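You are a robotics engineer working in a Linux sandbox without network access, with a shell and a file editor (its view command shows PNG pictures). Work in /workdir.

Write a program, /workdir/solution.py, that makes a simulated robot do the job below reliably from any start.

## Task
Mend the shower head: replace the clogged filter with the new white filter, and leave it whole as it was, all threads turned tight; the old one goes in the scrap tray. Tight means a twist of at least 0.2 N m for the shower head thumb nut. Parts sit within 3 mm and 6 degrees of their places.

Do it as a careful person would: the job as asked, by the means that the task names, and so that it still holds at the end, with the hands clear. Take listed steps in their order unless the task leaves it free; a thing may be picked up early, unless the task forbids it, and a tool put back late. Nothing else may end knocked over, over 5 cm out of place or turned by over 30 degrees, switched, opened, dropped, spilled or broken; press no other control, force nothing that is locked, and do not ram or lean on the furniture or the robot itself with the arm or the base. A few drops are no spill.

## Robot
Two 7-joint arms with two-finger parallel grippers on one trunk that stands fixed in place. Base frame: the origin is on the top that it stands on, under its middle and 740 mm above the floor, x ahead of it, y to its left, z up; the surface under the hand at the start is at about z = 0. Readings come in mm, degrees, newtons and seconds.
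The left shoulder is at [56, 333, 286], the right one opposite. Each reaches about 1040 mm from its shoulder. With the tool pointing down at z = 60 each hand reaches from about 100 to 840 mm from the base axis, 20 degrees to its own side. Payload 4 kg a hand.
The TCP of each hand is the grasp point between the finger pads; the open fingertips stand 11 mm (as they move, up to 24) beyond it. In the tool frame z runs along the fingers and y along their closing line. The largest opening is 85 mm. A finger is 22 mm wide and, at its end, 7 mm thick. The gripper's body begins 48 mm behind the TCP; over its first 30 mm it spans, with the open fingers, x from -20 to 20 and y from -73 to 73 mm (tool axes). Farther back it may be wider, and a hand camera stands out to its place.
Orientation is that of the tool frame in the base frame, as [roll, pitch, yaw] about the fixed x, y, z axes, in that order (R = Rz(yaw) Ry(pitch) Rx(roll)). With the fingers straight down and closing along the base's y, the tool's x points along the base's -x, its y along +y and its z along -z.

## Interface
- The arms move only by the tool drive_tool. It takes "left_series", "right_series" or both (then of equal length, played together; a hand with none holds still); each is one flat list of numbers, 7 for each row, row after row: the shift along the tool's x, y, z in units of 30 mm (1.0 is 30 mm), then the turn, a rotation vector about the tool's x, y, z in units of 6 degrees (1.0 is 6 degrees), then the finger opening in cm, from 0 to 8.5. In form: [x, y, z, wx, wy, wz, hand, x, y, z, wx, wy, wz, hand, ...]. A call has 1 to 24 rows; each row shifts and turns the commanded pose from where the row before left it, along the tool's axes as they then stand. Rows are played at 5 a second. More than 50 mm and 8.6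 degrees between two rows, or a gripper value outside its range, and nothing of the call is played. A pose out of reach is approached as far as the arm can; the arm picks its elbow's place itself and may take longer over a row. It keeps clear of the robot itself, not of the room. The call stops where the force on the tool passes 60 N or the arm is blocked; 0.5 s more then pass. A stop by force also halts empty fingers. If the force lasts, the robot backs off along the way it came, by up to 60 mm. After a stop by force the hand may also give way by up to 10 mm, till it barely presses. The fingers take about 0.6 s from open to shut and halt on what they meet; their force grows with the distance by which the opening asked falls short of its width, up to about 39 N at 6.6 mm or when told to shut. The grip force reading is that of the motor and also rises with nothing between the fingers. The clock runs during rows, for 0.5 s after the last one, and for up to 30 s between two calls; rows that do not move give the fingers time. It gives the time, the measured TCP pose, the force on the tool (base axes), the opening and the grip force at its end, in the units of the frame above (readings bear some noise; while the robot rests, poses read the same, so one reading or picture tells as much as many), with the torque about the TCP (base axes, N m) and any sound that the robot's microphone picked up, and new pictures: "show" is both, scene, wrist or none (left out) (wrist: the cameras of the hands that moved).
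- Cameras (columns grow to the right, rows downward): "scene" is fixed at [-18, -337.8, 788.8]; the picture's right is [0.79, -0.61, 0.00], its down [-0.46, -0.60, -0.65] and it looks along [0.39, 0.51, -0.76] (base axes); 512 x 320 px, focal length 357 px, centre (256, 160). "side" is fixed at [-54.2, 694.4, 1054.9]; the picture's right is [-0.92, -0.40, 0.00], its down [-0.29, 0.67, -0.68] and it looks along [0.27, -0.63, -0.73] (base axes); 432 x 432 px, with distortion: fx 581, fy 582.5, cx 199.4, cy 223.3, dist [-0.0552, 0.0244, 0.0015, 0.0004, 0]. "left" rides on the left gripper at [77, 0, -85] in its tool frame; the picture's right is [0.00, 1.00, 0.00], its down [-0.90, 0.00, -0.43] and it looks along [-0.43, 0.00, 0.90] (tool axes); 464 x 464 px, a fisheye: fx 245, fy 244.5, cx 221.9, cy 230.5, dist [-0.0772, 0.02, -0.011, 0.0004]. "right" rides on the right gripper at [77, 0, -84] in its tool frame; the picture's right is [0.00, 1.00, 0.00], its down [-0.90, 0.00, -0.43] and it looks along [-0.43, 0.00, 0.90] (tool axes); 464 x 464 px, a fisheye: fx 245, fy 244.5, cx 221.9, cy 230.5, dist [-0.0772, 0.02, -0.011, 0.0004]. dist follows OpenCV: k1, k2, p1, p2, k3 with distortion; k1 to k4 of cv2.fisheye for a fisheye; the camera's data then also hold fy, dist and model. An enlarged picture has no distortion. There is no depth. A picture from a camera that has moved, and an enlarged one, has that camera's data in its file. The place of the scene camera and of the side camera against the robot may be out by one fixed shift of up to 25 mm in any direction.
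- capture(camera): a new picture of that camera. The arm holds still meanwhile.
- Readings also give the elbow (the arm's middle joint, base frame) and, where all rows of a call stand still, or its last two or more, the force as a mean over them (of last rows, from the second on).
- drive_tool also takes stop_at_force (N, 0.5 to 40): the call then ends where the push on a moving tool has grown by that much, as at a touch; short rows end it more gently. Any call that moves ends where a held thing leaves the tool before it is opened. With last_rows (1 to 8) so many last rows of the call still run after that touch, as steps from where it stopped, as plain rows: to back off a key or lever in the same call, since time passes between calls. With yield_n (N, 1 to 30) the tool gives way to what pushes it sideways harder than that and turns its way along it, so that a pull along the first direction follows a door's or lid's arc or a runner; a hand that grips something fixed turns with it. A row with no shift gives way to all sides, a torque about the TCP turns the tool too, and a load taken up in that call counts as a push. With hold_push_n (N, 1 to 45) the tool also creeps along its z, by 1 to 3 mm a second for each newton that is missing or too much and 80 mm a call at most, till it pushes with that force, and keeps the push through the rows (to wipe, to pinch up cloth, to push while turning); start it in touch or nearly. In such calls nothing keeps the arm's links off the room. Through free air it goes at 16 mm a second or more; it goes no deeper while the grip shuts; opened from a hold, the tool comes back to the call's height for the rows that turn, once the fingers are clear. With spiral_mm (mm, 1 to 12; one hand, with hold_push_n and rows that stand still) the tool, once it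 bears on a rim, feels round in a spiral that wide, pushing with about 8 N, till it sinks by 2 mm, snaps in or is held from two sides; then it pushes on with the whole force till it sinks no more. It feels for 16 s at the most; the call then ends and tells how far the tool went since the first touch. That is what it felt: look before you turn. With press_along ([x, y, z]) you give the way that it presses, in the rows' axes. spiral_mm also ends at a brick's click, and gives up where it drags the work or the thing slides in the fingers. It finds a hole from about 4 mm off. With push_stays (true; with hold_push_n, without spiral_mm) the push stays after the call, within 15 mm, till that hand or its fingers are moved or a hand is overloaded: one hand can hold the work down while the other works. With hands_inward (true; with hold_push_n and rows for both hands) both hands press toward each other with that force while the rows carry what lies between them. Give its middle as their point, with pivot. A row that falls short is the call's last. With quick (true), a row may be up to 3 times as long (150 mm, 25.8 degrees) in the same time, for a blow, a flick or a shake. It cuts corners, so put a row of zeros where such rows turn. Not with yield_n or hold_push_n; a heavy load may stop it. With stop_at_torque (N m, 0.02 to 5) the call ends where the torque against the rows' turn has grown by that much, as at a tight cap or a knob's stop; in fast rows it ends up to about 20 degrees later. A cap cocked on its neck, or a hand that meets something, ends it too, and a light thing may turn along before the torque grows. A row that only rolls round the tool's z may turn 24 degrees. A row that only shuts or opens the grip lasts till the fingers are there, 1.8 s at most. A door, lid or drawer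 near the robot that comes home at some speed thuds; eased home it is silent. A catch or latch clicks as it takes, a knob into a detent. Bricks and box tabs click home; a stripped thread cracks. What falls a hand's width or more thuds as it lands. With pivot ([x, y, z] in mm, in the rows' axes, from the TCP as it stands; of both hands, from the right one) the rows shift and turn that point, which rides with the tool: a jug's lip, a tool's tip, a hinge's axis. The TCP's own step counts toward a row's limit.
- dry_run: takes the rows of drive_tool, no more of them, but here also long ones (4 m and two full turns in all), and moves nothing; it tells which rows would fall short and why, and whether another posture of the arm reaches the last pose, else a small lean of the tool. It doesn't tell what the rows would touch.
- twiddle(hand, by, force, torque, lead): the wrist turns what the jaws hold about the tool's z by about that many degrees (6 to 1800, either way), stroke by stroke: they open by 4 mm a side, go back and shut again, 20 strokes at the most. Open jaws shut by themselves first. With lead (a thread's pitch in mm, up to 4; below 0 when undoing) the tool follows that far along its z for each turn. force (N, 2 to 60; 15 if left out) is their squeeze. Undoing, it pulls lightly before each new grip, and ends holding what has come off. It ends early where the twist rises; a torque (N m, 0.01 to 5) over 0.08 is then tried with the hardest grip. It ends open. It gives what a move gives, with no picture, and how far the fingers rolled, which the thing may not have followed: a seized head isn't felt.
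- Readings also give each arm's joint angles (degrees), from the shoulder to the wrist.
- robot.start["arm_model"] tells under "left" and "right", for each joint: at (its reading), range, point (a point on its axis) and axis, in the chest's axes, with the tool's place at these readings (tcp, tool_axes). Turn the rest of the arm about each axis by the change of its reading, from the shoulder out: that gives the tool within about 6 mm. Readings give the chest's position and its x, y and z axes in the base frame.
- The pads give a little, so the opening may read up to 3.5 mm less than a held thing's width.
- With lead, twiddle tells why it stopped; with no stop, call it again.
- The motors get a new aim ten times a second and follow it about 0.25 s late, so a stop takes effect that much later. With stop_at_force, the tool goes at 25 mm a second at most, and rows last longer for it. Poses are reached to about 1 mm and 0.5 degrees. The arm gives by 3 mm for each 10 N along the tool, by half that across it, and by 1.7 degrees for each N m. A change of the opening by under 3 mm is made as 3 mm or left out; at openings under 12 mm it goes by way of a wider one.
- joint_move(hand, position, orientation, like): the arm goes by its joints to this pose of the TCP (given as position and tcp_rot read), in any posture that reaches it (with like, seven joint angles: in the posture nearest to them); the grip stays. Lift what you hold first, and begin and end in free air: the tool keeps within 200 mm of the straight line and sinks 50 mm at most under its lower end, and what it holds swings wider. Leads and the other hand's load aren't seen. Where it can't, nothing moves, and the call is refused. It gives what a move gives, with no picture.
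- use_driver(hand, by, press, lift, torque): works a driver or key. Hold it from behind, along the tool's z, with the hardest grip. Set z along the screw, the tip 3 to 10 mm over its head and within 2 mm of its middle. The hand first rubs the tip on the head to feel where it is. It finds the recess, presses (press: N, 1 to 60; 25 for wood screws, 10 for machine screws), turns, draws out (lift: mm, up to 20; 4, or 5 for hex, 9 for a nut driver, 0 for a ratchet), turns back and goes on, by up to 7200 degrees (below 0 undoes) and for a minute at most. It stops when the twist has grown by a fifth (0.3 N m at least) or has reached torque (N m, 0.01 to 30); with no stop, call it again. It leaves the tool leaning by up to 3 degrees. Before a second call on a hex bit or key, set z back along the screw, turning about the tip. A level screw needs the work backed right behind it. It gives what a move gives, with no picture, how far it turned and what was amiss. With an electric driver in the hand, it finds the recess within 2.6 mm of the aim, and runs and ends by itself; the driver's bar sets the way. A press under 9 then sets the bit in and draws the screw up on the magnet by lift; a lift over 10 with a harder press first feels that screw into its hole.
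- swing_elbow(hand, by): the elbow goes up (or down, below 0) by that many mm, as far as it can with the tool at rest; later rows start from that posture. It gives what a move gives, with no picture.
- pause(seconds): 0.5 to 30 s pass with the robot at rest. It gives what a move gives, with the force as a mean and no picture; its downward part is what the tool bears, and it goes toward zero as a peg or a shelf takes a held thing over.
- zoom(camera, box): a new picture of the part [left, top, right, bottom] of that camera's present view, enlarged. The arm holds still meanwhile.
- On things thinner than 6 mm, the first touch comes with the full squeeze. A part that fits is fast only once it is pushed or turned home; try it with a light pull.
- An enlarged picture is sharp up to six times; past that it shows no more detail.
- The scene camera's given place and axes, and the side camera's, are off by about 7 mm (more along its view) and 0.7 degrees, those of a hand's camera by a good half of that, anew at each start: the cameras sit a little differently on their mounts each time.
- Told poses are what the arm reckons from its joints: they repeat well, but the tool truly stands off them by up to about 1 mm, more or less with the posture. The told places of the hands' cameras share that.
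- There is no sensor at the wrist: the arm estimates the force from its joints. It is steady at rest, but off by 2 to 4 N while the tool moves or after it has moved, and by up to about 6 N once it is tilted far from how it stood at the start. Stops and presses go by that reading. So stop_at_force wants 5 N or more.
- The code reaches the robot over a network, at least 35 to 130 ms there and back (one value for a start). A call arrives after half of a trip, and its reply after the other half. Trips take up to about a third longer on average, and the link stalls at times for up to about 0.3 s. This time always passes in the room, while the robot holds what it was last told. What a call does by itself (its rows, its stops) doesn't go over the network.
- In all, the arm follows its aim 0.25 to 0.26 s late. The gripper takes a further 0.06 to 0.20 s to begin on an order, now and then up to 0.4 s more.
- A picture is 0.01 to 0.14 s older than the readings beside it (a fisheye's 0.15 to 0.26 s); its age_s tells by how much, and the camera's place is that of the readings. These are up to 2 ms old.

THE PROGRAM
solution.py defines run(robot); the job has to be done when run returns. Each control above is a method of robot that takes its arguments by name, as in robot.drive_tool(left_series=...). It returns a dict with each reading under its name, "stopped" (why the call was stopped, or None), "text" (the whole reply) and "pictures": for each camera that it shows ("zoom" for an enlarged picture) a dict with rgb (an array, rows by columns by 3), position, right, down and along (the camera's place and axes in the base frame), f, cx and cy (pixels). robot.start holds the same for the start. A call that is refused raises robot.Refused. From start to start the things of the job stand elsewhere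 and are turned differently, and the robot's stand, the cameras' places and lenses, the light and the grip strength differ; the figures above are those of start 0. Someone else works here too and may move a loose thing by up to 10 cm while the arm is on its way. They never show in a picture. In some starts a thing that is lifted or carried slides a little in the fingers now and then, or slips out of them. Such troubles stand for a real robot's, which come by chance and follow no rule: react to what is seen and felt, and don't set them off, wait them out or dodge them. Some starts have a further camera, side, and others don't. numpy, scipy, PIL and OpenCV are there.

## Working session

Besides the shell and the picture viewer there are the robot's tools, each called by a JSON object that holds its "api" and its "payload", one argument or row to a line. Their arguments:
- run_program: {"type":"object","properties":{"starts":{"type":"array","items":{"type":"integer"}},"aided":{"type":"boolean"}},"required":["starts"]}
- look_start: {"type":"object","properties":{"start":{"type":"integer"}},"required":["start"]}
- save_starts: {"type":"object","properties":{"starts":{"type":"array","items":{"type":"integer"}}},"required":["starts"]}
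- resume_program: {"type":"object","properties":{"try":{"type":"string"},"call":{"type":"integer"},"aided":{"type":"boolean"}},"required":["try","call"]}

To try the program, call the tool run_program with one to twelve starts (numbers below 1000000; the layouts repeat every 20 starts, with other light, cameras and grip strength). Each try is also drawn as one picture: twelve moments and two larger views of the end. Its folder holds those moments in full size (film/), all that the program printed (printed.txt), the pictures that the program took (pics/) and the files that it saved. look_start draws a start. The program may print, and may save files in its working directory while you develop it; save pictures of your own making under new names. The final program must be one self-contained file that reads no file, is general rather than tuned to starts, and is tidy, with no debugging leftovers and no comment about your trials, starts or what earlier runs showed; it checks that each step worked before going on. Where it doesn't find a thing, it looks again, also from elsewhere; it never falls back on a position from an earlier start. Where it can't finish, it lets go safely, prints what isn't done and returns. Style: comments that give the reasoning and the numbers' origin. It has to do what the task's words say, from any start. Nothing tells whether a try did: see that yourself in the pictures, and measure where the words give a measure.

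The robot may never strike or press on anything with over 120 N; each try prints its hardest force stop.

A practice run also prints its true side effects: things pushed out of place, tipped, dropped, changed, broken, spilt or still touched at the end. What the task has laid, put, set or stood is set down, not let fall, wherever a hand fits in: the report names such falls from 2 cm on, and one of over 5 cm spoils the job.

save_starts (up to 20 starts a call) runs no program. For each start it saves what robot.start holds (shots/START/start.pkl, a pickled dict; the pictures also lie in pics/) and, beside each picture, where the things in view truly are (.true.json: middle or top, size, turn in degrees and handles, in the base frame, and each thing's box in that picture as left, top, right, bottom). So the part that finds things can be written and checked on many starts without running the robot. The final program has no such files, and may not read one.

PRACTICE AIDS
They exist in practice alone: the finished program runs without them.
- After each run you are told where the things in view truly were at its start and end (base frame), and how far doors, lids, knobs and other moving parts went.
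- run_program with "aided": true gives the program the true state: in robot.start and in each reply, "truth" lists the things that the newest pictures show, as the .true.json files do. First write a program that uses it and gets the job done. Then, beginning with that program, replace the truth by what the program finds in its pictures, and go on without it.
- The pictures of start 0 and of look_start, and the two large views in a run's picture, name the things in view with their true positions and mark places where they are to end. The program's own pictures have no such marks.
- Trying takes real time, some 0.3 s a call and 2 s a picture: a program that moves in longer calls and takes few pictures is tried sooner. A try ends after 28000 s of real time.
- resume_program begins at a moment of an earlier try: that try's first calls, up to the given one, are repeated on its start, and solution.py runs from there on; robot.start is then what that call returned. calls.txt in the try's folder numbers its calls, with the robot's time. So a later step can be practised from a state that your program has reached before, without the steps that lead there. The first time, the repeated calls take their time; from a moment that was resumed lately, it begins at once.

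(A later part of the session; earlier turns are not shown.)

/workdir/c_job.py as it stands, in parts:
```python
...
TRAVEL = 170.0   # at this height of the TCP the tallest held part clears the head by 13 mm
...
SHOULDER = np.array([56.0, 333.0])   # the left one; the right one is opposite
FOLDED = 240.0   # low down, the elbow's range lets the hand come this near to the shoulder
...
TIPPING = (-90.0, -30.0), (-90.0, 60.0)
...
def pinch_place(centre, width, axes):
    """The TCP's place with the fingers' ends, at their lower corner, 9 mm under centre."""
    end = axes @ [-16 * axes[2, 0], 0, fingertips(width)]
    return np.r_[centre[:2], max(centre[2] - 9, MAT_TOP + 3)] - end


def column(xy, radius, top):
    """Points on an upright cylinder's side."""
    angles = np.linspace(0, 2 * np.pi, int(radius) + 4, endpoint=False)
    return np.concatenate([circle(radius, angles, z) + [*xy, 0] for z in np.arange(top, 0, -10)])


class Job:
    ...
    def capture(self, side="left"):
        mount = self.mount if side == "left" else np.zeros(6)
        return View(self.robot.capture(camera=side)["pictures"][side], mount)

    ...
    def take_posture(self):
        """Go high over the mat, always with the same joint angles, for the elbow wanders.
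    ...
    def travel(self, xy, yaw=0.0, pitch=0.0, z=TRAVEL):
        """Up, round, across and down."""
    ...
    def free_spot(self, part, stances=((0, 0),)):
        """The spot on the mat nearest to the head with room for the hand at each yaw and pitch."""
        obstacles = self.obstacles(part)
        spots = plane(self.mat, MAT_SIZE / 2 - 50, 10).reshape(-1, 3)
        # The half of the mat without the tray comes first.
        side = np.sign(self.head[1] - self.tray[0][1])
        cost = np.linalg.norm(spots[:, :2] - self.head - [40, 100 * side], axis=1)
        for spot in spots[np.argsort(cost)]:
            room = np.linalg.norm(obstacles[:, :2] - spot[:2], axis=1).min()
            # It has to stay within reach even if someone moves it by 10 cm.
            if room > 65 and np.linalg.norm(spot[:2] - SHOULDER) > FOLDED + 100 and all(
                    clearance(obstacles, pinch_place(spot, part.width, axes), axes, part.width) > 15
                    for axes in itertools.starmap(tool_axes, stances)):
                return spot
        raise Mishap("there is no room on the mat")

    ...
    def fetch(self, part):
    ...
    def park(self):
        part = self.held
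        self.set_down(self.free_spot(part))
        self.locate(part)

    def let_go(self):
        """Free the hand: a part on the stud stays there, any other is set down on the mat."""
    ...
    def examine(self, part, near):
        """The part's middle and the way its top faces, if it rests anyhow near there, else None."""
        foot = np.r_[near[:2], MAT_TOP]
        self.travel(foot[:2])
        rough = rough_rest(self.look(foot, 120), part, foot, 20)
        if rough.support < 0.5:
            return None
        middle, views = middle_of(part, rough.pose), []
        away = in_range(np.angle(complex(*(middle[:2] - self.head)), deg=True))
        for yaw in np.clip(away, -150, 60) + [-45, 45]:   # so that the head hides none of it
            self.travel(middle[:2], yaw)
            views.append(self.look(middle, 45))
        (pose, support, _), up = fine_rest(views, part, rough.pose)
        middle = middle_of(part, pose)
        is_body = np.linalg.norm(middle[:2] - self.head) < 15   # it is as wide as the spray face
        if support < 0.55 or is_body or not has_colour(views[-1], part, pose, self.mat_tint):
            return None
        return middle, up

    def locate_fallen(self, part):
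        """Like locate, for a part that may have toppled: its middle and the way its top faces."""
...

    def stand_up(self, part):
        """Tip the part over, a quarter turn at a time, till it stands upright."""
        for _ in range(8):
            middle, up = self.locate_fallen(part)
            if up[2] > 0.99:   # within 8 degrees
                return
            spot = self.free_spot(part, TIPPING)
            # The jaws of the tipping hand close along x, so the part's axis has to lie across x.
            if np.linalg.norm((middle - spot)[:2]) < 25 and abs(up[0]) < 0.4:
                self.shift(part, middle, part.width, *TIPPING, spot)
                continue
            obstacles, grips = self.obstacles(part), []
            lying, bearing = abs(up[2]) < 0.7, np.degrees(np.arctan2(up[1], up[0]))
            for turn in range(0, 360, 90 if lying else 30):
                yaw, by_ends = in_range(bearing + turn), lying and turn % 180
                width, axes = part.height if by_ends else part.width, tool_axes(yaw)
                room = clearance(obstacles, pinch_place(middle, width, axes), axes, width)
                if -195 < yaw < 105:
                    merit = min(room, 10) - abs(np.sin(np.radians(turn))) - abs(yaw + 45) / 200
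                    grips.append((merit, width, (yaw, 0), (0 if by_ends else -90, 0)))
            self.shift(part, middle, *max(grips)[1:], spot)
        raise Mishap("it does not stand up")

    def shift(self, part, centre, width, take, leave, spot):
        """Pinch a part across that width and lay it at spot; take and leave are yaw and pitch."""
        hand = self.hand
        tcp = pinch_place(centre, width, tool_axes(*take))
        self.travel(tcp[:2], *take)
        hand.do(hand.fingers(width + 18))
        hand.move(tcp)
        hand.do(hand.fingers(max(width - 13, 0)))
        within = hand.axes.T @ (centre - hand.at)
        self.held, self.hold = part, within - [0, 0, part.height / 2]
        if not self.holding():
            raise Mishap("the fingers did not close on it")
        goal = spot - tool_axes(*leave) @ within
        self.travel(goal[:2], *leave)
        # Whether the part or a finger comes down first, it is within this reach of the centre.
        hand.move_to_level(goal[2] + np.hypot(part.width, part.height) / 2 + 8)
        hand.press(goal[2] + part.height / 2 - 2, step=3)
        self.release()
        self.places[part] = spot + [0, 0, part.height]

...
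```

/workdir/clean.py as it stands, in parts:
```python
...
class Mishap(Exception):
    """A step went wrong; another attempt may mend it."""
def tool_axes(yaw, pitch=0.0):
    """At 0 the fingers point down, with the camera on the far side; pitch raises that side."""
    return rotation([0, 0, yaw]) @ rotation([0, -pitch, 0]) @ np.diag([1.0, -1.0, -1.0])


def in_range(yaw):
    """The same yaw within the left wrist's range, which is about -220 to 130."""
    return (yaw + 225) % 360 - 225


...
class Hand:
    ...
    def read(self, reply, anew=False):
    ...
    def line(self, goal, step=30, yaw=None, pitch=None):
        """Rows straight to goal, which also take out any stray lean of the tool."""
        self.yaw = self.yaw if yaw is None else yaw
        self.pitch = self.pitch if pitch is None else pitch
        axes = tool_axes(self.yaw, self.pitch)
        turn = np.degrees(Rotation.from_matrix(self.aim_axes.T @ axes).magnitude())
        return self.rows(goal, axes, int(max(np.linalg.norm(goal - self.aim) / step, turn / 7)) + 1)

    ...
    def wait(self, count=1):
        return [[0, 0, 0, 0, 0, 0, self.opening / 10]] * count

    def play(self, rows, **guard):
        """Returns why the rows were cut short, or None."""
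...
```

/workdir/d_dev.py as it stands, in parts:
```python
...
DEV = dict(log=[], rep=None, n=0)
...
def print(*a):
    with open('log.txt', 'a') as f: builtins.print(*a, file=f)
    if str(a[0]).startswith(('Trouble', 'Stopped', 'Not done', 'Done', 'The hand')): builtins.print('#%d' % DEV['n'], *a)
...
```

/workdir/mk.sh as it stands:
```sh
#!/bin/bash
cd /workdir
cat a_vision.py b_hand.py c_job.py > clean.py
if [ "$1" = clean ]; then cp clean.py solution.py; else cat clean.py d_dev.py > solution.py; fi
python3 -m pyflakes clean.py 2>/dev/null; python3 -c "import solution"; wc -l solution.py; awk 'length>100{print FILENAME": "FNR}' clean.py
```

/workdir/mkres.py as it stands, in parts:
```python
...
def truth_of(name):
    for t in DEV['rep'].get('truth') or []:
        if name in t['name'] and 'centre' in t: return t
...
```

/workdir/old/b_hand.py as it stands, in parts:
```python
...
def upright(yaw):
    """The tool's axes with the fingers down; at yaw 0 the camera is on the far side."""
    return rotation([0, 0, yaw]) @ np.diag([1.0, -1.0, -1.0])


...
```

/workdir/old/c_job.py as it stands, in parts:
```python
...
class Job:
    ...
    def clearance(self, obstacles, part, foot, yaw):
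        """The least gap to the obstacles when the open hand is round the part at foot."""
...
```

{"api": "resume_program", "payload": {
  "try": "011_start4",
  "call": 335,
  "aided": true
}}

```text
start 4: the program ran to its end; ended at 727 s after 128 calls; force stops 0; side effects: none; picture: runs/016_start4/film.png
truly, at the start (base frame, mm): white filter middle [468.0, -30.0, 15.0], turned 45.0 degrees; spray face middle [330.0, 160.0, 81.0], turned -90.0 degrees; shower head thumb nut middle [330.0, 160.0, 108.0], turned -90.0 degrees; scrap tray top [310.0, -120.0, 13.0], turned -90.0 degrees; shower head leaflet middle [644.0, 193.0, 133.0], turned -89.0 degrees; scrap tray middle [310.0, -120.0, 20.0], turned -90.0 degrees; shower head body middle [330.0, 160.0, 61.0], turned -90.0 degrees; shower head parts board middle [360.0, 160.0, 13.0], turned -90.0 degrees
truly, at the end (base frame, mm): white filter middle [330.0, 159.0, 67.0], turned 102.0 degrees; flow limiter middle [331.0, 160.0, 79.0], turned -89.0 degrees; swirl wheel middle [331.0, 160.0, 90.0], turned -89.0 degrees; spray face middle [450.0, 220.0, 29.0], turned 108.0 degrees; shower head thumb nut middle [399.0, 280.0, 16.0], turned -98.0 degrees; clogged filter middle [311.0, -120.0, 19.0], turned -89.0 degrees; scrap tray top [310.0, -120.0, 13.0], turned -90.0 degrees; shower head body middle [330.0, 160.0, 61.0], turned -91.0 degrees; shower head parts board middle [360.0, 160.0, 13.0], turned -90.0 degrees; shower head leaflet middle [644.0, 193.0, 133.0], turned -89.0 degrees; scrap tray middle [310.0, -120.0, 20.0], turned -90.0 degrees
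#105 stood {'name': 'spray face', 'centre': [400.0, 360.0, 29.0], 'size': [56.0, 55.0, 40.0], 'yaw': 109.0, 'tilt': 0, 'foot_top_z': [9.0, 49.0]}
#115 fetched
```

```bash
cd /workdir && cut -c1-230 runs/016_start4/log.txt | grep -v "go>\|truth: .*zzzz" | sed -e 's/truth:.*\(spray face [^|]*\).*/truth: \1/' | head -230
```

```text
  #3 t454 body>take_posture at [385.3, 190.2, 329.5] aim [386.  189.6 330. ] yaw -0 w 42.8 g 0 F [2.7, -1.0, 0.9] Mz 0.05   q [ 12   7 -12  95   2  78 -25]
  #4 t456 body>take_posture at [330.0, 99.9, 330.0] aim [386.  189.6 330. ] yaw -0 w 42.8 g 0 F [3.5, -1.2, -0.5] Mz 0.03   q [ 24   7 -19  95   3  78 -43]
  #5 t458 examine>travel at [439.0, 209.7, 169.3] aim [440. 209. 170.] yaw 0 w 42.8 g 0 F [1.5, 0.6, -0.4] Mz 0.08   q [  9  22 -11 107   5  51 -23]
      truth: spray face [368.0, 221.0] z[2.0, 72.0] tilt90 
    fit[0] rest28 [410.75 200.65  67.21 -27.07 -57.85] sup 0.30 lead -72
  #7 t471 surveys>travel at [329.9, 99.8, 330.6] aim [330. 100. 330.] yaw 0 w 42.8 g 0 F [0.8, -1.3, 1.2] Mz 0.10   q [ 23   7 -20  95   2  78 -43]
      truth: spray face [368.0, 221.0] z[2.0, 72.0] tilt90 
  #9 t473 examine>travel at [334.2, 161.8, 170.0] aim [334. 162. 170.] yaw -0 w 42.8 g 0 F [1.3, -1.3, -0.1] Mz 0.02   q [ 18  14 -16 120   5  46 -36]
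      truth: spray face [368.0, 221.0] z[2.0, 72.0] tilt90 
    fit[2] rest28 [332.17 159.56  61.45  -2.26  37.46] sup 0.58 lead 28
  #11 t486 examine>travel at [320.1, 159.1, 169.9] aim [320.  158.8 170. ] yaw 165 w 42.8 g 0 F [2.0, -1.8, 1.0] Mz 0.12   q [-22  51 -96 121  54  76  99]
  #13 t488 examine>travel at [320.3, 158.2, 170.0] aim [320.  158.8 170. ] yaw -105 w 42.8 g 0 F [2.1, 0.0, 0.1] Mz -0.02   q [  4  15 -35 121  12  47  59]
    fit[4] rest30 [336.07 164.57  60.76  -2.22  36.53] sup 0.22 lead -128
    fit[4] rest30 [337.47 162.15  60.48  -2.44  34.94] sup 0.25 lead -113
    fit[4] rest30 [324.56 155.13  51.12  -1.14  -0.77] sup 0.19 lead -135
    fit[4] rest30 [325.74 157.01  46.48  -2.28   0.57] sup 0.33 lead -73
    fit[4] rest31 [335.03 164.07  63.81  -2.55  36.67] sup 0.22 lead -166
    fit[4] rest31 [337.61 160.98  65.48  -2.02  37.02] sup 0.23 lead -161
    fit[4] rest31 [324.68 155.2   51.25  -0.85  -0.74] sup 0.20 lead -179
    fit[4] rest31 [325.82 159.87  50.91  -1.48   0.54] sup 0.29 lead -123
    REST spray face [325.55 156.22  26.49] up [0.01 0.04 1.  ] sup 0.26
  #15 t491 examine>travel at [365.8, 228.1, 170.3] aim [366. 228. 170.] yaw 0 w 42.8 g 0 F [2.2, -2.4, -1.0] Mz 0.07   q [ 56  16  46 122 -15  48  -1]
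    fit[5] rest28 [383.97 210.75  34.98  48.    79.91] sup 0.77 lead 94
  #17 t501 examine>travel at [366.9, 220.6, 170.4] aim [366.9 221.  170. ] yaw 14 w 42.8 g 0 F [0.7, 0.6, 0.0] Mz 0.01   q [ 61  17  52 121 -18  49 -13]
      truth: spray face [368.0, 221.0] z[2.0, 72.0] tilt90 
  #19 t503 examine>travel at [367.2, 221.1, 169.7] aim [366.9 221.  170. ] yaw 104 w 42.8 g 0 F [1.4, -1.3, -0.2] Mz -0.02   q [ 79  40  92 122 -44  67 -70]
    fit[7] rest30 [384.1  210.62  35.73  47.95  78.83] sup 0.47 lead -13
    fit[7] rest30 [384.86 210.38  36.88  46.6   77.4 ] sup 0.67 lead 50
    fit[7] rest30 [365.69 223.72  48.82   1.31   1.04] sup 0.31 lead -80
    fit[7] rest30 [365.59 220.89  51.47   1.44   1.47] sup 0.24 lead -113
    fit[7] rest31 [384.49 210.82  35.95  46.61  79.94] sup 0.43 lead -40
    fit[7] rest31 [384.83 210.4   36.89  46.67  77.45] sup 0.82 lead 77
    fit[7] rest31 [366.35 224.24  48.96  -0.61   0.02] sup 0.22 lead -169
    fit[7] rest31 [370.65 220.88  48.6   -2.88  -3.32] sup 0.21 lead -171
    REST spray face [367.73 220.69  37.  ] up [ 0.86 -0.52 -0.01] sup 0.57
  #21 t505 shift>travel at [367.4, 220.7, 169.9] aim [367.7 220.7 170. ] yaw 59 w 42.8 g 0 F [0.0, 0.4, 0.3] Mz 0.05   q [ 67  20  60 121 -22  51 -53]
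  #22 t506 stand_up>shift at [367.4, 220.7, 169.8] aim [367.55 220.7  169.95] yaw 59 w 57.7 g 0 F [-0.1, 0.3, 0.3] Mz 0.05   
  #23 t512 stand_up>shift at [367.4, 221.3, 50.3] aim [367.7 220.7  50.6] yaw 59 w 57.7 g 0 F [3.3, -2.1, 0.7] Mz 0.12   
  #24 t514 stand_up>shift at [367.3, 221.3, 50.4] aim [367.55 221.    50.45] yaw 59 w 40.0 g 44 F [3.0, -2.0, 1.5] Mz 0.08   
  #25 t517 shift>travel at [400.3, 360.6, 169.5] aim [400.3 360.7 170. ] yaw -0 w 40.0 g 44 F [1.8, 0.1, 1.7] Mz 0.02   q [ 11  16  20 118  -7  48  14]
  #26 t522 stand_up>shift at [400.6, 360.4, 64.8] aim [400.3 360.6  64.8] yaw -0 w 40.0 g 44 F [2.7, -0.6, 0.2] Mz 0.08   
  #27 t523 shift>press at [400.6, 360.4, 61.6] aim [400.5 360.5  61.8] yaw -0 w 40.0 g 44 F [2.0, -0.7, 0.6] Mz 0.02   
  #28 t524 shift>press at [400.5, 360.3, 58.2] aim [400.5 360.5  58.8] yaw -0 w 40.0 g 44 F [1.2, -0.2, -0.5] Mz 0.06   
  #29 t525 shift>press at [400.8, 360.2, 55.7] aim [400.5 360.5  55.8] yaw -0 w 40.0 g 44 F [1.2, -1.6, -0.9] Mz 0.03   
  #30 t526 shift>press at [400.6, 360.1, 52.4] aim [400.5 360.5  52.8] yaw -0 w 40.0 g 44 F [1.4, 0.1, -1.0] Mz 0.12   
  #31 t527 shift>press at [400.5, 360.2, 50.6] aim [400.5 360.5  49.8] yaw -0 w 40.0 g 44 F [0.9, 0.8, 3.5] Mz 0.09   
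  #32 t528 shift>press at [400.6, 360.6, 50.4] aim [400.5 360.5  46.8] yaw -0 w 40.9 g 44 F [-0.5, 1.3, 10.7] Mz 0.12   
  #33 t530 shift>release at [400.3, 360.5, 50.4] aim [400.5 360.5  46.8] yaw 0 w 67.9 g 0 F [0.5, 0.9, 1.4] Mz 0.02   
  #34 t533 shift>release at [400.6, 360.6, 170.1] aim [400.5 360.5 170. ] yaw 0 w 67.9 g 0 F [0.7, 1.2, 2.1] Mz -0.03   
  #35 t534 examine>travel at [399.9, 359.9, 170.2] aim [400. 360. 170.] yaw 0 w 67.9 g 0 F [1.1, 1.7, 0.3] Mz 0.02   q [ 10  15  19 118  -7  47  13]
      truth: spray face [378.0, 359.0] z[0.0, 74.0] tilt90 
    fit[8] rest28 [377.78 338.34  34.8   90.64  -0.4 ] sup 0.88 lead 91
  #37 t543 examine>travel at [378.4, 358.6, 169.7] aim [377.9 358.3 170. ] yaw 15 w 67.9 g 0 F [2.5, -2.6, 1.1] Mz -0.05   q [ 20  13  30 122  -9  47   1]
  #39 t546 examine>travel at [377.9, 357.7, 169.7] aim [377.9 358.3 170. ] yaw 105 w 67.9 g 0 F [2.3, -0.1, 2.0] Mz 0.05   q [ 55  41  94 123 -45  68 -45]
    fit[10] rest30 [377.58 338.47  36.71  90.12  -0.28] sup 0.69 lead 56
    fit[10] rest30 [377.82 336.91  35.8   88.8   -1.05] sup 0.67 lead 50
    fit[10] rest30 [379.79 363.19  48.49  -1.22  -1.25] sup 0.22 lead -121
    fit[10] rest30 [382.93 357.74  48.75  -0.02  -0.8 ] sup 0.31 lead -83
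    fit[10] rest31 [377.56 338.49  36.7   90.16  -0.31] sup 0.83 lead 79
    fit[10] rest31 [377.79 336.76  35.71  88.6   -1.11] sup 0.80 lead 73
    fit[10] rest31 [377.74 356.85  45.11   1.32  -0.46] sup 0.21 lead -172
    fit[10] rest31 [378.54 356.8   47.67   1.05   1.9 ] sup 0.30 lead -121
    REST spray face [378.04 356.75  35.22] up [ 0.01  1.   -0.02] sup 0.81
  #41 t550 shift>travel at [377.8, 353.7, 170.6] aim [378.  353.7 170. ] yaw -90 w 67.9 g 0 F [0.1, 0.3, -2.0] Mz -0.03   q [ -8  26 -39 119  46  67  30]
  #42 t551 stand_up>shift at [377.7, 353.8, 170.4] aim [377.9 353.7 170.3] yaw -90 w 74.1 g 0 F [0.1, 0.3, -2.0] Mz -0.02   
  #43 t557 stand_up>shift at [377.7, 354.0, 47.4] aim [378.  353.7  47.5] yaw -90 w 74.1 g 0 F [0.0, -1.0, -1.3] Mz 0.18   
  #44 t558 stand_up>shift at [377.8, 354.0, 47.5] aim [377.85 353.85  47.45] yaw -90 w 54.2 g 45 F [0.1, -1.2, -0.8] Mz 0.17   
  #45 t563 shift>travel at [399.7, 372.4, 169.2] aim [399.8 372.3 170. ] yaw -90 w 54.2 g 45 F [0.6, -1.5, 1.7] Mz -0.26   q [-78  64 -62 102  -1  66 112]
  #46 t568 stand_up>shift at [399.8, 371.9, 54.2] aim [399.8 372.4  54.2] yaw -90 w 54.2 g 45 F [1.8, -0.8, 2.8] Mz -0.47   
  #47 t569 shift>press at [399.8, 371.7, 51.1] aim [399.8 372.2  51.2] yaw -90 w 54.2 g 45 F [1.5, -0.5, 3.4] Mz -0.32   
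  #48 t570 shift>press at [399.9, 372.0, 48.2] aim [399.8 372.2  48.2] yaw -90 w 54.2 g 45 F [1.6, 0.2, 2.6] Mz -0.32   
  #49 t571 shift>press at [399.8, 372.0, 45.1] aim [399.8 372.2  45.2] yaw -90 w 54.2 g 45 F [1.8, 0.7, 2.0] Mz -0.34   
  #50 t572 shift>press at [399.9, 371.7, 41.9] aim [399.8 372.2  42.2] yaw -90 w 54.2 g 45 F [2.9, 1.1, 1.0] Mz -0.46   
  #51 t573 shift>press at [399.9, 371.9, 39.5] aim [399.8 372.2  39.2] yaw -90 w 54.2 g 45 F [2.3, 0.4, 0.3] Mz -0.31   
  #52 t574 shift>press at [399.8, 371.8, 36.6] aim [399.8 372.2  36.2] yaw -90 w 54.2 g 45 F [2.5, -0.2, -0.2] Mz -0.31   
  #53 t575 shift>press at [399.8, 371.9, 33.8] aim [399.8 372.2  33.2] yaw -90 w 54.2 g 45 F [2.6, 0.5, 1.8] Mz -0.28   
  #54 t576 shift>press at [399.7, 371.9, 33.7] aim [399.8 372.2  30.2] yaw -90 w 54.2 g 45 F [1.8, 0.8, 9.0] Mz -0.27   
  #55 t578 shift>release at [399.6, 372.1, 33.8] aim [399.8 372.2  30.2] yaw -90 w 68.5 g 0 F [2.5, 0.8, 1.4] Mz -0.29   
  #56 t580 shift>release at [399.8, 372.0, 170.0] aim [399.8 372.2 170. ] yaw -90 w 68.5 g 0 F [2.7, -0.5, 2.4] Mz -0.71   
  #57 t584 examine>travel at [400.0, 360.5, 170.3] aim [400. 360. 170.] yaw 0 w 68.5 g 0 F [1.8, -0.1, 2.4] Mz -0.17   q [ 10  15  18 118  -6  48  12]
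      truth: spray face [399.0, 361.0] z[9.0, 49.0] tilt180 
    fit[11] rest28 [399.41 361.44  49.17  -0.73   1.21] sup 0.84 lead 116
  #59 t593 examine>travel at [398.8, 360.9, 170.4] aim [399.  361.2 170. ] yaw 15 w 68.5 g 0 F [1.9, 0.3, 1.5] Mz -0.10   q [ 19  16  30 118 -10  49   2]
  #61 t596 examine>travel at [399.5, 361.0, 169.6] aim [399.  361.2 170. ] yaw 105 w 68.5 g 0 F [0.8, -0.9, -0.6] Mz 0.09   q [ 52  45  94 119 -48  73 -43]
    fit[13] rest30 [399.23 361.08  49.73   0.06   0.14] sup 0.67 lead 74
    fit[13] rest30 [399.1  361.32  49.49  -0.45  -0.02] sup 0.66 lead 68
    fit[13] rest30 [399.21 361.07  49.69   0.08   0.14] sup 0.68 lead 78
    fit[13] rest30 [399.1  361.33  49.51  -0.42  -0.03] sup 0.65 lead 66
    fit[13] rest31 [399.27 361.07  49.77   0.02   0.09] sup 0.74 lead 140
    fit[13] rest31 [399.07 361.41  49.62  -0.38  -0.03] sup 0.74 lead 140
    fit[13] rest31 [399.27 361.07  49.75  -0.01   0.1 ] sup 0.73 lead 138
    fit[13] rest31 [399.07 361.41  49.62  -0.38  -0.03] sup 0.75 lead 146
    REST spray face [399.08 361.28  29.62] up [ 0.   -0.01 -1.  ] sup 0.74
  #63 t600 shift>travel at [399.1, 357.4, 170.2] aim [399.1 358.2 170. ] yaw -90 w 68.5 g 0 F [0.3, 0.6, -1.0] Mz 0.09   q [ -9  27 -39 117  47  68  32]
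  #64 t601 stand_up>shift at [399.7, 358.4, 170.1] aim [399.1 357.8 170.1] yaw -90 w 74.4 g 0 F [0.6, -0.1, -0.6] Mz 0.12   
  #65 t607 stand_up>shift at [399.1, 358.5, 42.0] aim [399.1 358.2  41.9] yaw -90 w 74.4 g 0 F [2.3, -1.6, 0.6] Mz 0.26   
  #66 t609 stand_up>shift at [399.2, 358.3, 42.0] aim [399.1  358.35  41.95] yaw -90 w 54.2 g 45 F [1.6, -1.9, 0.5] Mz 0.21   
  #67 t613 shift>travel at [400.1, 373.2, 169.6] aim [400.1 372.4 170. ] yaw -90 w 54.2 g 45 F [2.0, 1.0, 1.3] Mz -0.48   q [-79  65 -64 102   1  66 110]
  #68 t619 stand_up>shift at [399.6, 372.6, 54.5] aim [400.1 372.8  54.5] yaw -90 w 54.2 g 45 F [2.3, 0.0, 2.9] Mz -0.54   
  #69 t620 shift>press at [399.6, 372.8, 51.6] aim [399.8 372.7  51.5] yaw -90 w 54.2 g 45 F [2.1, -1.2, 1.9] Mz -0.36   
  #70 t621 shift>press at [399.7, 372.6, 48.1] aim [399.8 372.7  48.5] yaw -90 w 54.2 g 44 F [3.5, -0.5, 2.1] Mz -0.55   
  #71 t622 shift>press at [399.8, 372.8, 45.4] aim [399.8 372.7  45.5] yaw -90 w 54.2 g 45 F [3.0, -0.5, 2.3] Mz -0.53   
  #72 t623 shift>press at [399.8, 372.6, 42.8] aim [399.8 372.7  42.5] yaw -90 w 54.2 g 44 F [3.0, -0.5, 1.3] Mz -0.53   
  #73 t624 shift>press at [399.6, 372.9, 39.7] aim [399.8 372.7  39.5] yaw -90 w 54.2 g 44 F [3.1, -0.8, 3.7] Mz -0.49   
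  #74 t625 shift>press at [399.6, 372.9, 39.7] aim [399.8 372.7  36.5] yaw -90 w 54.2 g 45 F [2.4, -0.3, 10.6] Mz -0.48   
  #75 t626 shift>release at [399.6, 373.0, 39.7] aim [399.8 372.7  36.5] yaw -90 w 68.5 g 0 F [3.1, -0.8, 1.7] Mz -0.48   
  #76 t629 shift>release at [400.1, 372.7, 170.2] aim [399.8 372.7 170. ] yaw -90 w 68.5 g 0 F [4.0, -1.0, 1.2] Mz -0.74   
  #77 t632 examine>travel at [400.2, 360.5, 169.6] aim [400. 360. 170.] yaw -0 w 68.5 g 0 F [2.5, -0.1, -0.4] Mz -0.02   q [  8  16  17 118  -6  48  12]
      truth: spray face [402.0, 360.0] z[2.0, 72.0] tilt90 
    fit[14] rest28 [402.18 379.19  35.39 -91.37  -0.61] sup 0.77 lead 65
  #79 t642 examine>travel at [401.5, 359.0, 169.7] aim [402.3 359.2 170. ] yaw 15 w 68.5 g 0 F [0.8, -0.1, 0.1] Mz 0.11   q [ 18  16  28 118  -9  48   0]
  #81 t644 examine>travel at [402.3, 359.2, 170.2] aim [402.3 359.2 170. ] yaw 105 w 68.5 g 0 F [1.6, -1.0, 0.6] Mz 0.08   q [ 52  44  93 119 -47  72 -44]
    fit[16] rest30 [402.47 379.19  36.61 -90.15  -0.02] sup 0.65 lead 44
    fit[16] rest30 [402.64 379.39  36.68 -90.22   0.07] sup 0.58 lead 35
    fit[16] rest30 [405.96 364.02  49.37  -0.83  -0.44] sup 0.27 lead -98
    fit[16] rest30 [402.95 359.65  49.31  -1.63   1.67] sup 0.36 lead -60
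    fit[16] rest31 [402.46 379.18  36.55 -90.16  -0.04] sup 0.79 lead 69
    fit[16] rest31 [402.65 379.4   36.66 -90.08   0.03] sup 0.56 lead 34
    fit[16] rest31 [406.65 364.24  50.02  -1.52   0.83] sup 0.22 lead -167
    fit[16] rest31 [402.9  359.95  49.98  -0.76   1.51] sup 0.30 lead -116
    REST spray face [402.64 359.4   36.68] up [-0. -1.  0.] sup 0.67
  #83 t648 shift>travel at [403.2, 356.6, 169.7] aim [402.6 356.4 170. ] yaw -90 w 68.5 g 0 F [2.0, -2.2, -1.7] Mz 0.21   q [-10  29 -41 115  48  70  32]
  #84 t650 stand_up>shift at [403.2, 356.9, 170.9] aim [402.9  356.5  169.85] yaw -90 w 74.4 g 0 F [0.3, -1.8, -1.7] Mz 0.09   
  #85 t655 stand_up>shift at [402.5, 356.7, 49.6] aim [402.6 356.4  48.9] yaw -90 w 74.4 g 0 F [0.4, 0.0, 0.1] Mz 0.07   
  #86 t657 stand_up>shift at [402.7, 356.6, 48.8] aim [402.55 356.55  49.25] yaw -90 w 55.5 g 45 F [0.9, -0.6, 0.0] Mz 0.14   
  #87 t661 shift>travel at [400.3, 372.2, 170.1] aim [400.  372.1 170. ] yaw -90 w 55.5 g 44 F [2.5, -0.4, 0.1] Mz -0.48   q [-79  67 -67 102   3  66 107]
  #88 t666 stand_up>shift at [400.2, 371.5, 54.1] aim [400.2 372.2  54.2] yaw -90 w 55.5 g 45 F [1.5, -0.7, 1.5] Mz -0.32   
  #89 t668 shift>press at [400.7, 371.9, 50.7] aim [400.2 371.8  51.2] yaw -91 w 55.5 g 45 F [1.9, 0.5, 1.5] Mz -0.28   
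  #90 t668 shift>press at [400.3, 371.5, 48.2] aim [400.2 371.8  48.2] yaw -91 w 55.5 g 45 F [2.3, -0.7, 2.3] Mz -0.40   
  #91 t670 shift>press at [400.3, 371.6, 45.5] aim [400.2 371.8  45.2] yaw -91 w 55.5 g 45 F [2.2, -0.5, 1.8] Mz -0.40   
  #92 t670 shift>press at [400.3, 371.7, 41.9] aim [400.2 371.8  42.2] yaw -91 w 55.5 g 45 F [1.7, 0.4, 1.7] Mz -0.36   
  #93 t672 shift>press at [400.2, 371.8, 39.4] aim [400.2 371.8  39.2] yaw -91 w 55.5 g 45 F [0.6, -1.5, 2.8] Mz -0.13   
  #94 t672 shift>press at [400.3, 371.7, 36.5] aim [400.2 371.8  36.2] yaw -91 w 55.5 g 45 F [-0.4, -1.1, 3.0] Mz 0.04   
  #95 t674 shift>press at [400.4, 371.6, 33.6] aim [400.2 371.8  33.2] yaw -91 w 55.5 g 44 F [0.2, -1.3, 2.4] Mz -0.03   
  #96 t674 shift>press at [400.4, 371.5, 31.8] aim [400.2 371.8  30.2] yaw -91 w 55.5 g 45 F [1.4, -0.2, 5.7] Mz -0.28   
  #97 t676 shift>press at [400.4, 371.5, 31.8] aim [400.2 371.8  27.9] yaw -91 w 55.5 g 45 F [0.8, 0.3, 12.1] Mz -0.20   
  #98 t677 shift>release at [400.3, 371.5, 31.8] aim [400.2 371.8  27.9] yaw -91 w 68.5 g 0 F [1.9, -0.5, 2.4] Mz -0.31   
  #99 t680 shift>release at [400.0, 371.9, 170.0] aim [400.2 371.8 170. ] yaw -91 w 68.5 g 0 F [2.7, 1.3, 3.5] Mz -0.71   
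  #100 t684 examine>travel at [399.5, 360.4, 170.2] aim [400. 360. 170.] yaw -0 w 68.5 g 0 F [2.2, 1.1, -0.6] Mz 0.01   q [  6  15  14 118  -5  48  11]
      truth: spray face [400.0, 360.0] z[9.0, 49.0] tilt0 
    fit[17] rest28 [400.41 359.44  48.05   0.79   4.63] sup 0.83 lead 112
  #102 t693 examine>travel at [399.0, 360.2, 169.6] aim [398.8 359.7 170. ] yaw 15 w 68.5 g 0 F [0.4, 0.0, 0.5] Mz -0.01   q [ 16  16  26 118  -9  48   0]
  #104 t695 examine>travel at [399.3, 359.8, 170.0] aim [398.8 359.7 170. ] yaw 105 w 68.5 g 0 F [2.9, -1.0, 0.1] Mz -0.09   q [ 52  41  90 119 -45  68 -47]
    fit[19] rest30 [399.98 359.2   48.68   0.01   0.29] sup 0.80 lead 130
    fit[19] rest30 [399.7  359.25  49.14  -0.35  -0.04] sup 0.84 lead 146
    fit[19] rest30 [399.98 359.2   48.68   0.04   0.28] sup 0.80 lead 128
    fit[19] rest30 [399.7  359.25  49.14  -0.34  -0.03] sup 0.83 lead 144
    fit[19] rest31 [399.86 359.26  45.79  -0.75   7.21] sup 0.35 lead -91
    fit[19] rest31 [399.7  359.28  49.15  -0.73   0.82] sup 0.43 lead -40
    fit[19] rest31 [400.04 359.22  48.8   -0.02   0.23] sup 0.48 lead -12
    fit[19] rest31 [399.7  359.27  49.13  -0.36  -0.01] sup 0.54 lead 24
    REST spray face [399.71 359.13  29.14] up [-0.    0.01  1.  ] sup 0.82
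  #106 t698 locate>travel at [399.7, 359.0, 169.7] aim [399.7 359.1 170. ] yaw 0 w 68.5 g 0 F [1.4, -2.1, -1.2] Mz 0.01   q [  3  15   9 118  -3  47   8]
    fit[20] spray face [399.93 358.98  49.13  -0.16   0.04] sup 0.74 lead 80
  #108 t699 body>fetch at [399.4, 358.7, 170.8] aim [399.7  359.05 169.85] yaw 0 w 74.4 g 0 F [0.5, -1.3, -1.5] Mz -0.05   
  #109 t703 body>fetch at [399.6, 358.7, 90.7] aim [399.9 359.   91. ] yaw 0 w 74.4 g 0 F [2.5, -0.7, 1.1] Mz 0.10   
    fit[21] spray face [400.   359.29  48.86   0.13   0.02] sup 0.85 lead 114
  #111 t706 body>fetch at [400.3, 359.1, 50.9] aim [400.  359.3  51. ] yaw -0 w 74.4 g 0 F [2.3, -0.5, 1.2] Mz 0.11   
  #112 t707 fetch>settle at [400.2, 359.1, 50.8] aim [399.8 359.4  51.1] yaw -0 w 74.4 g 0 F [2.3, -0.5, 1.1] Mz 0.11   
  #113 t708 fetch>shut_on at [399.7, 359.8, 50.8] aim [400.   359.25  50.95] yaw 0 w 55.5 g 45 F [2.4, -1.0, 0.2] Mz 0.02   
  #114 t709 body>fetch at [400.3, 359.5, 65.9] aim [400.  359.2  66. ] yaw 0 w 55.5 g 45 F [2.9, -1.0, -0.3] Mz -0.03   
      truth: spray face [400.0, 360.0] z[24.0, 64.0] tilt1 
    fit[22] spray face [400.63 359.48  63.9   -0.04   0.5 ] sup 0.81 lead 102
  #116 t712 set_down>travel at [449.5, 218.9, 169.9] aim [449.7 220.  170. ] yaw 0 w 55.5 g 45 F [0.4, -1.3, -1.3] Mz -0.08   q [ 19  22   4 106  -2  52 -14]
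  #117 t718 park>set_down at [449.1, 219.8, 61.3] aim [449.6 219.4  61. ] yaw 0 w 55.5 g 45 F [2.2, -2.1, -1.5] Mz 0.21   
  #118 t718 set_down>press at [449.4, 219.8, 58.3] aim [449.4 219.6  58.2] yaw 0 w 55.5 g 45 F [0.6, -1.6, -2.0] Mz 0.25   
  #119 t720 set_down>press at [449.3, 220.0, 55.1] aim [449.4 219.6  55.2] yaw 0 w 55.5 g 45 F [1.1, -2.5, -0.1] Mz 0.20   
  #120 t720 set_down>press at [449.4, 219.7, 51.9] aim [449.4 219.6  52.2] yaw 0 w 55.5 g 45 F [2.0, -1.6, 0.0] Mz 0.07   
  #121 t722 set_down>press at [449.6, 219.8, 50.6] aim [449.4 219.6  49.2] yaw 0 w 55.5 g 45 F [1.4, -1.3, 4.5] Mz 0.10   
  #122 t722 set_down>press at [450.0, 219.5, 50.6] aim [449.4 219.6  47.3] yaw 0 w 55.5 g 45 F [0.6, 0.9, 9.7] Mz 0.13   
  #123 t724 set_down>release at [449.8, 219.6, 50.6] aim [449.4 219.6  47.3] yaw 0 w 68.5 g 0 F [2.8, 0.3, 1.8] Mz 0.06   
  #124 t726 set_down>release at [449.4, 219.3, 170.2] aim [449.4 219.6 170. ] yaw 0 w 68.5 g 0 F [1.8, 0.0, 0.9] Mz 0.01   
  #125 t727 locate>travel at [450.2, 220.2, 169.7] aim [450.3 219.5 170. ] yaw 0 w 68.5 g 0 F [1.5, -0.3, 1.0] Mz -0.01   q [ 18  22   4 106  -2  52 -14]
      truth: spray face [450.0, 220.0] z[9.0, 49.0] tilt0 
    fit[23] spray face [450.53 219.45  49.46  -0.13  -0.01] sup 0.80 lead 100
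```

View /workdir/runs/016_start4/film.png

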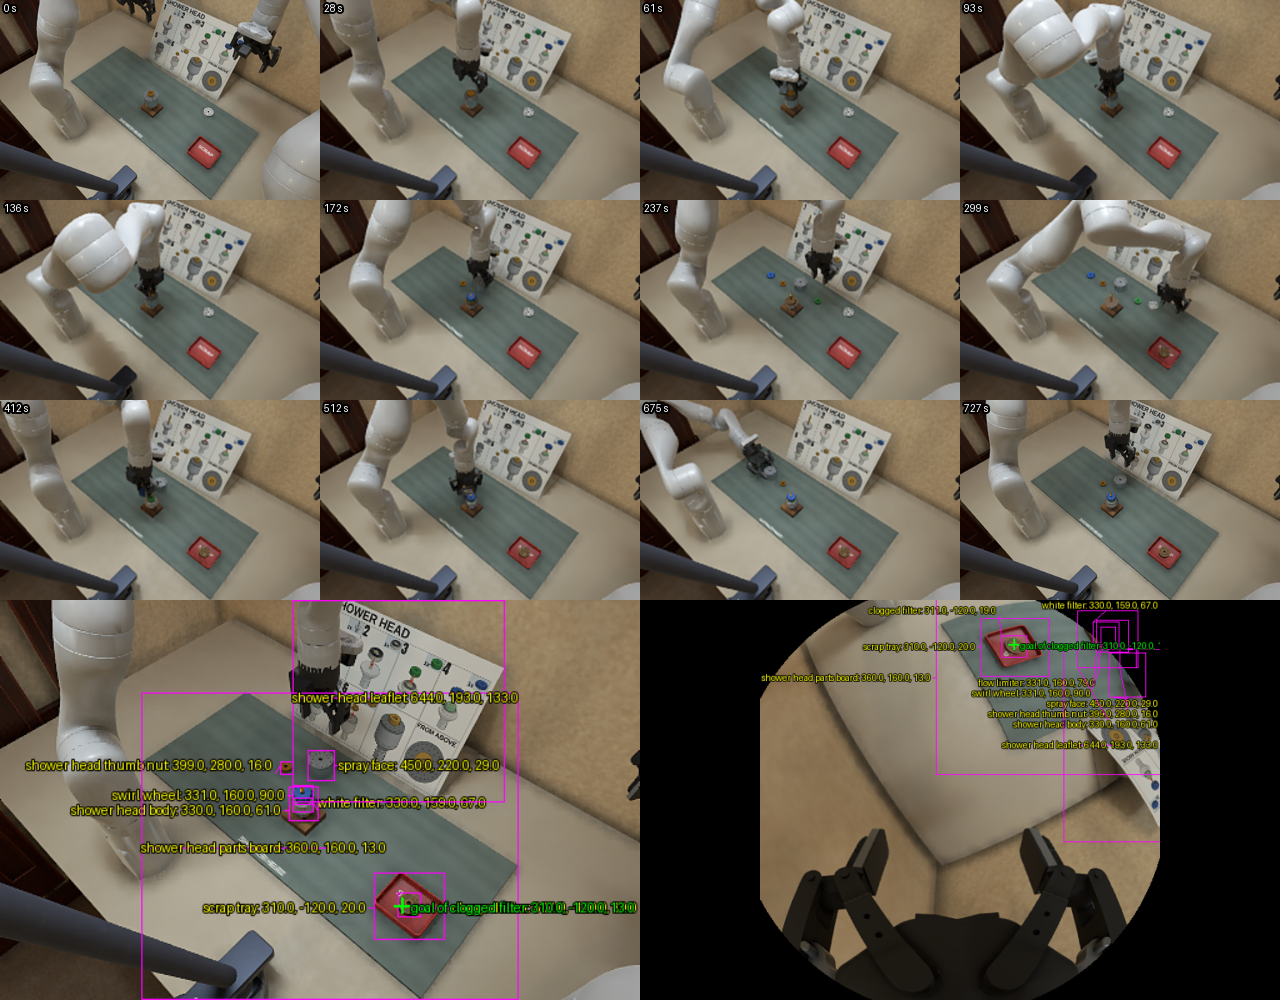

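```bash
cd /workdir && python3 - <<'EOF'
s=open('c_job.py').read()
old=s[s.index('    def stand_up('):s.index('    def shift(')]
new='''    def stand_up(self, part):
        """Tip the part over, a quarter turn at a time, till it stands upright."""
        for _ in range(8):
            middle, up = self.locate_fallen(part)
            if up[2] > 0.99:   # within 8 degrees
                return
            spot, obstacles = self.free_spot(part, TIPPING), self.obstacles(part)
            # The tipping jaws close along x, so the part's axis has to lie across that.
            ready = abs(up[0]) < 0.4 and np.linalg.norm((middle - spot)[:2]) < 70
            if ready and pinch_room(obstacles, middle, part.width, TIPPING[0]) > 10:
                self.shift(part, middle, part.width, *TIPPING, spot)
            else:
                self.shift(part, middle, *plain_grip(part, middle, up, obstacles), spot)
        raise Mishap("it does not stand up")

'''
s=s.replace(old,new)
old=s[s.index('def column('):]
s=s.replace('def column(','''def pinch_room(obstacles, centre, width, stance):
    axes = tool_axes(*stance)
    return clearance(obstacles, pinch_place(centre, width, axes), axes, width)


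def plain_grip(part, middle, up, obstacles):
    """How to move a fallen part from above so that its axis comes to lie across x.

    Returns the width to pinch, and the yaw and pitch in which to take it and to leave it.
    """
    lying, bearing, grips = abs(up[2]) < 0.7, np.degrees(np.arctan2(up[1], up[0])), []
    for turn in range(0, 360, 90 if lying else 30):
        by_ends, take = lying and turn % 180, (in_range(bearing + turn), 0)
        width = part.height if by_ends else part.width
        # Room counts most, then a grip square to the lean, then the middle of the wrist's range.
        merit = (min(pinch_room(obstacles, middle, width, take), 10)
                 - 2 * abs(np.sin(np.radians(turn))) - (abs(take[0] + 45) / 140) ** 8)
        grips.append((merit, width, take, (0 if by_ends else -90, 0)))
    return max(grips)[1:]


def column(''')
a='''            if room > 65 and np.linalg.norm(spot[:2] - SHOULDER) > FOLDED + 100 and all(
                    clearance(obstacles, pinch_place(spot, part.width, axes), axes, part.width) > 15
                    for axes in itertools.starmap(tool_axes, stances)):
'''
b='''            if room > 65 and np.linalg.norm(spot[:2] - SHOULDER) > FOLDED + 100 and all(
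                    pinch_room(obstacles, spot, part.width, stance) > 15 for stance in stances):
'''
assert a in s;s=s.replace(a,b)
s=s.replace('if support < 0.55 or is_body','if support < 0.5 or is_body')
open('c_job.py','w').write(s)
EOF
cat > e_drop.py <<'EOF'
def drop(job, part, rng, lo=18, hi=55):
    hand = job.hand
    job.fetch(part)
    a = rng.uniform(0, 2 * np.pi); d = np.array([np.cos(a), np.sin(a)])
    spot = job.head + d * rng.uniform(lo, hi + part.width / 2 - 15)
    b = rng.uniform(0, 2 * np.pi); v = np.array([np.cos(b), np.sin(b)])
    job.travel(spot - 75 * v)
    rows = hand.line(np.r_[spot - 45 * v, TRAVEL], 31)
    hand.opening = part.width + 12
    rows += hand.line(np.r_[spot + 45 * v, TRAVEL], 31)
    hand.play(rows + hand.wait(6)); job.held = None
    job.take_posture(); job.capture()
    t = truth_of(part.name)
    builtins.print('#%d' % DEV['n'], part.name, 'aimed', (spot - job.head).round(), '->', t and (np.round(t['centre'][:2] - job.head), t['foot_top_z'], 'tilt', t['tilt']))
def body(job, seed, names):
    rng = np.random.default_rng(seed)
    for part in [globals()[n] for n in names]:
        try: drop(job, part, rng)
        except Mishap as m:
            builtins.print('#%d' % DEV['n'], 'mishap in drop', m); job.let_go(); job.take_posture(); continue
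        for k in range(2):
            try:
                job.stand_up(part); job.fetch(part); job.park()
                builtins.print('#%d' % DEV['n'], '   parked', truth_of(part.name)); break
            except Mishap as m:
                builtins.print('#%d' % DEV['n'], '   mishap', m); job.let_go(); job.take_posture()
        pickle.dump(DEV['log'], open('log.pkl', 'wb'))
EOF
python3 mkres.py 013_start20 200 e_drop.py seed=1 "names=['NEW','LIMITER','WHEEL','NUT','FACE']*2"
```

```text
1250 solution.py
```

{"api": "resume_program", "payload": {
  "try": "013_start20",
  "call": 200,
  "aided": true
}}

```text
start 20: the program ran to its end; ended at 2285 s after 980 calls; force stops 0; side effects: none; picture: runs/017_start20/film.png
truly, at the start (base frame, mm): white filter middle [459.0, -40.0, 15.0], turned -8.0 degrees; spray face middle [330.0, 110.0, 81.0], turned -90.0 degrees; shower head thumb nut middle [330.0, 110.0, 108.0], turned -90.0 degrees; scrap tray top [310.0, -170.0, 13.0], turned -90.0 degrees; shower head body middle [330.0, 110.0, 61.0], turned -90.0 degrees; shower head leaflet middle [637.0, 110.0, 133.0], turned -90.0 degrees; shower head parts board middle [360.0, 110.0, 13.0], turned -90.0 degrees; scrap tray middle [310.0, -170.0, 20.0], turned -90.0 degrees
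truly, at the end (base frame, mm): white filter middle [144.0, 296.0, 6.0], turned 66.0 degrees; flow limiter middle [318.0, 196.0, 24.0], turned -122.0 degrees; swirl wheel middle [332.0, 172.0, 29.0], turned -160.0 degrees; spray face middle [277.0, 199.0, 29.0], turned -155.0 degrees; shower head thumb nut middle [421.0, 30.0, 16.0], turned -68.0 degrees; clogged filter middle [312.0, -170.0, 19.0], turned -88.0 degrees; scrap tray top [310.0, -170.0, 13.0], turned -90.0 degrees; shower head body middle [330.0, 110.0, 61.0], turned -93.0 degrees; shower head parts board middle [360.0, 110.0, 13.0], turned -90.0 degrees; scrap tray middle [310.0, -170.0, 20.0], turned -90.0 degrees; shower head leaflet middle [637.0, 110.0, 133.0], turned -90.0 degrees
#14 white filter aimed [-58.  -4.] -> (array([-73., -21.]), [9.0, 21.0], 'tilt', 0)
#44    parked {'name': 'white filter', 'centre': [449.0, 380.0, 15.0], 'size': [40.0, 38.0, 12.0], 'yaw': 31.0, 'tilt': 0, 'foot_top_z': [9.0, 21.0]}
#61 flow limiter aimed [28. -9.] -> (array([96.,  5.]), [9.0, 20.0], 'tilt', 0)
#77    mishap stopped in row 4 (left hand): the force on the tool changed by as much as was asked; the commanded pose now lies on the row's line, as far along as the tool got
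#93    mishap stopped in row 4 (left hand): the force on the tool changed by as much as was asked; the commanded pose now lies on the row's line, as far along as the tool got
#111 swirl wheel aimed [ 17. -31.] -> (array([149., -32.]), [9.0, 20.0], 'tilt', 0)
#142    parked {'name': 'swirl wheel', 'centre': [399.0, 311.0, 15.0], 'size': [40.0, 40.0, 11.0], 'yaw': 67.0, 'tilt': 0, 'foot_top_z': [9.0, 20.0]}
#159 thumb nut aimed [44.  8.] -> (array([54., 40.]), [9.0, 23.0], 'tilt', 180)
#246    parked {'name': 'shower head thumb nut', 'centre': [419.0, 31.0, 16.0], 'size': [27.0, 27.0, 14.0], 'yaw': -68.0, 'tilt': 0, 'foot_top_z': [9.0, 23.0]}
#260 spray face aimed [-28.  50.] -> (array([-53.,  90.]), [9.0, 49.0], 'tilt', 180)
#326    mishap the spray face is not to be seen
#392    mishap the spray face is not to be seen
#411 white filter aimed [-23.   7.] -> (array([-186.,  187.]), [0.0, 12.0], 'tilt', 180)
#471    mishap the white filter is not to be seen
#535    mishap the white filter is not to be seen
#556 flow limiter aimed [ 8. 27.] -> (array([-12.,  86.]), [4.0, 43.0], 'tilt', 51)
#622    mishap the flow limiter is not to be seen
#692    mishap the flow limiter is not to be seen
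#713 swirl wheel aimed [-7. 38.] -> (array([ 2., 63.]), [1.0, 57.0], 'tilt', 90)
#797    mishap the swirl wheel is not to be seen
#878    mishap the hand did not get there
#899 thumb nut aimed [ 42. -10.] -> (array([59., -4.]), [9.0, 23.0], 'tilt', 0)
#932    parked {'name': 'shower head thumb nut', 'centre': [421.0, 30.0, 16.0], 'size': [27.0, 27.0, 14.0], 'yaw': -68.0, 'tilt': 0, 'foot_top_z': [9.0, 23.0]}
#974 mishap in drop the spray face is not to be seen
```

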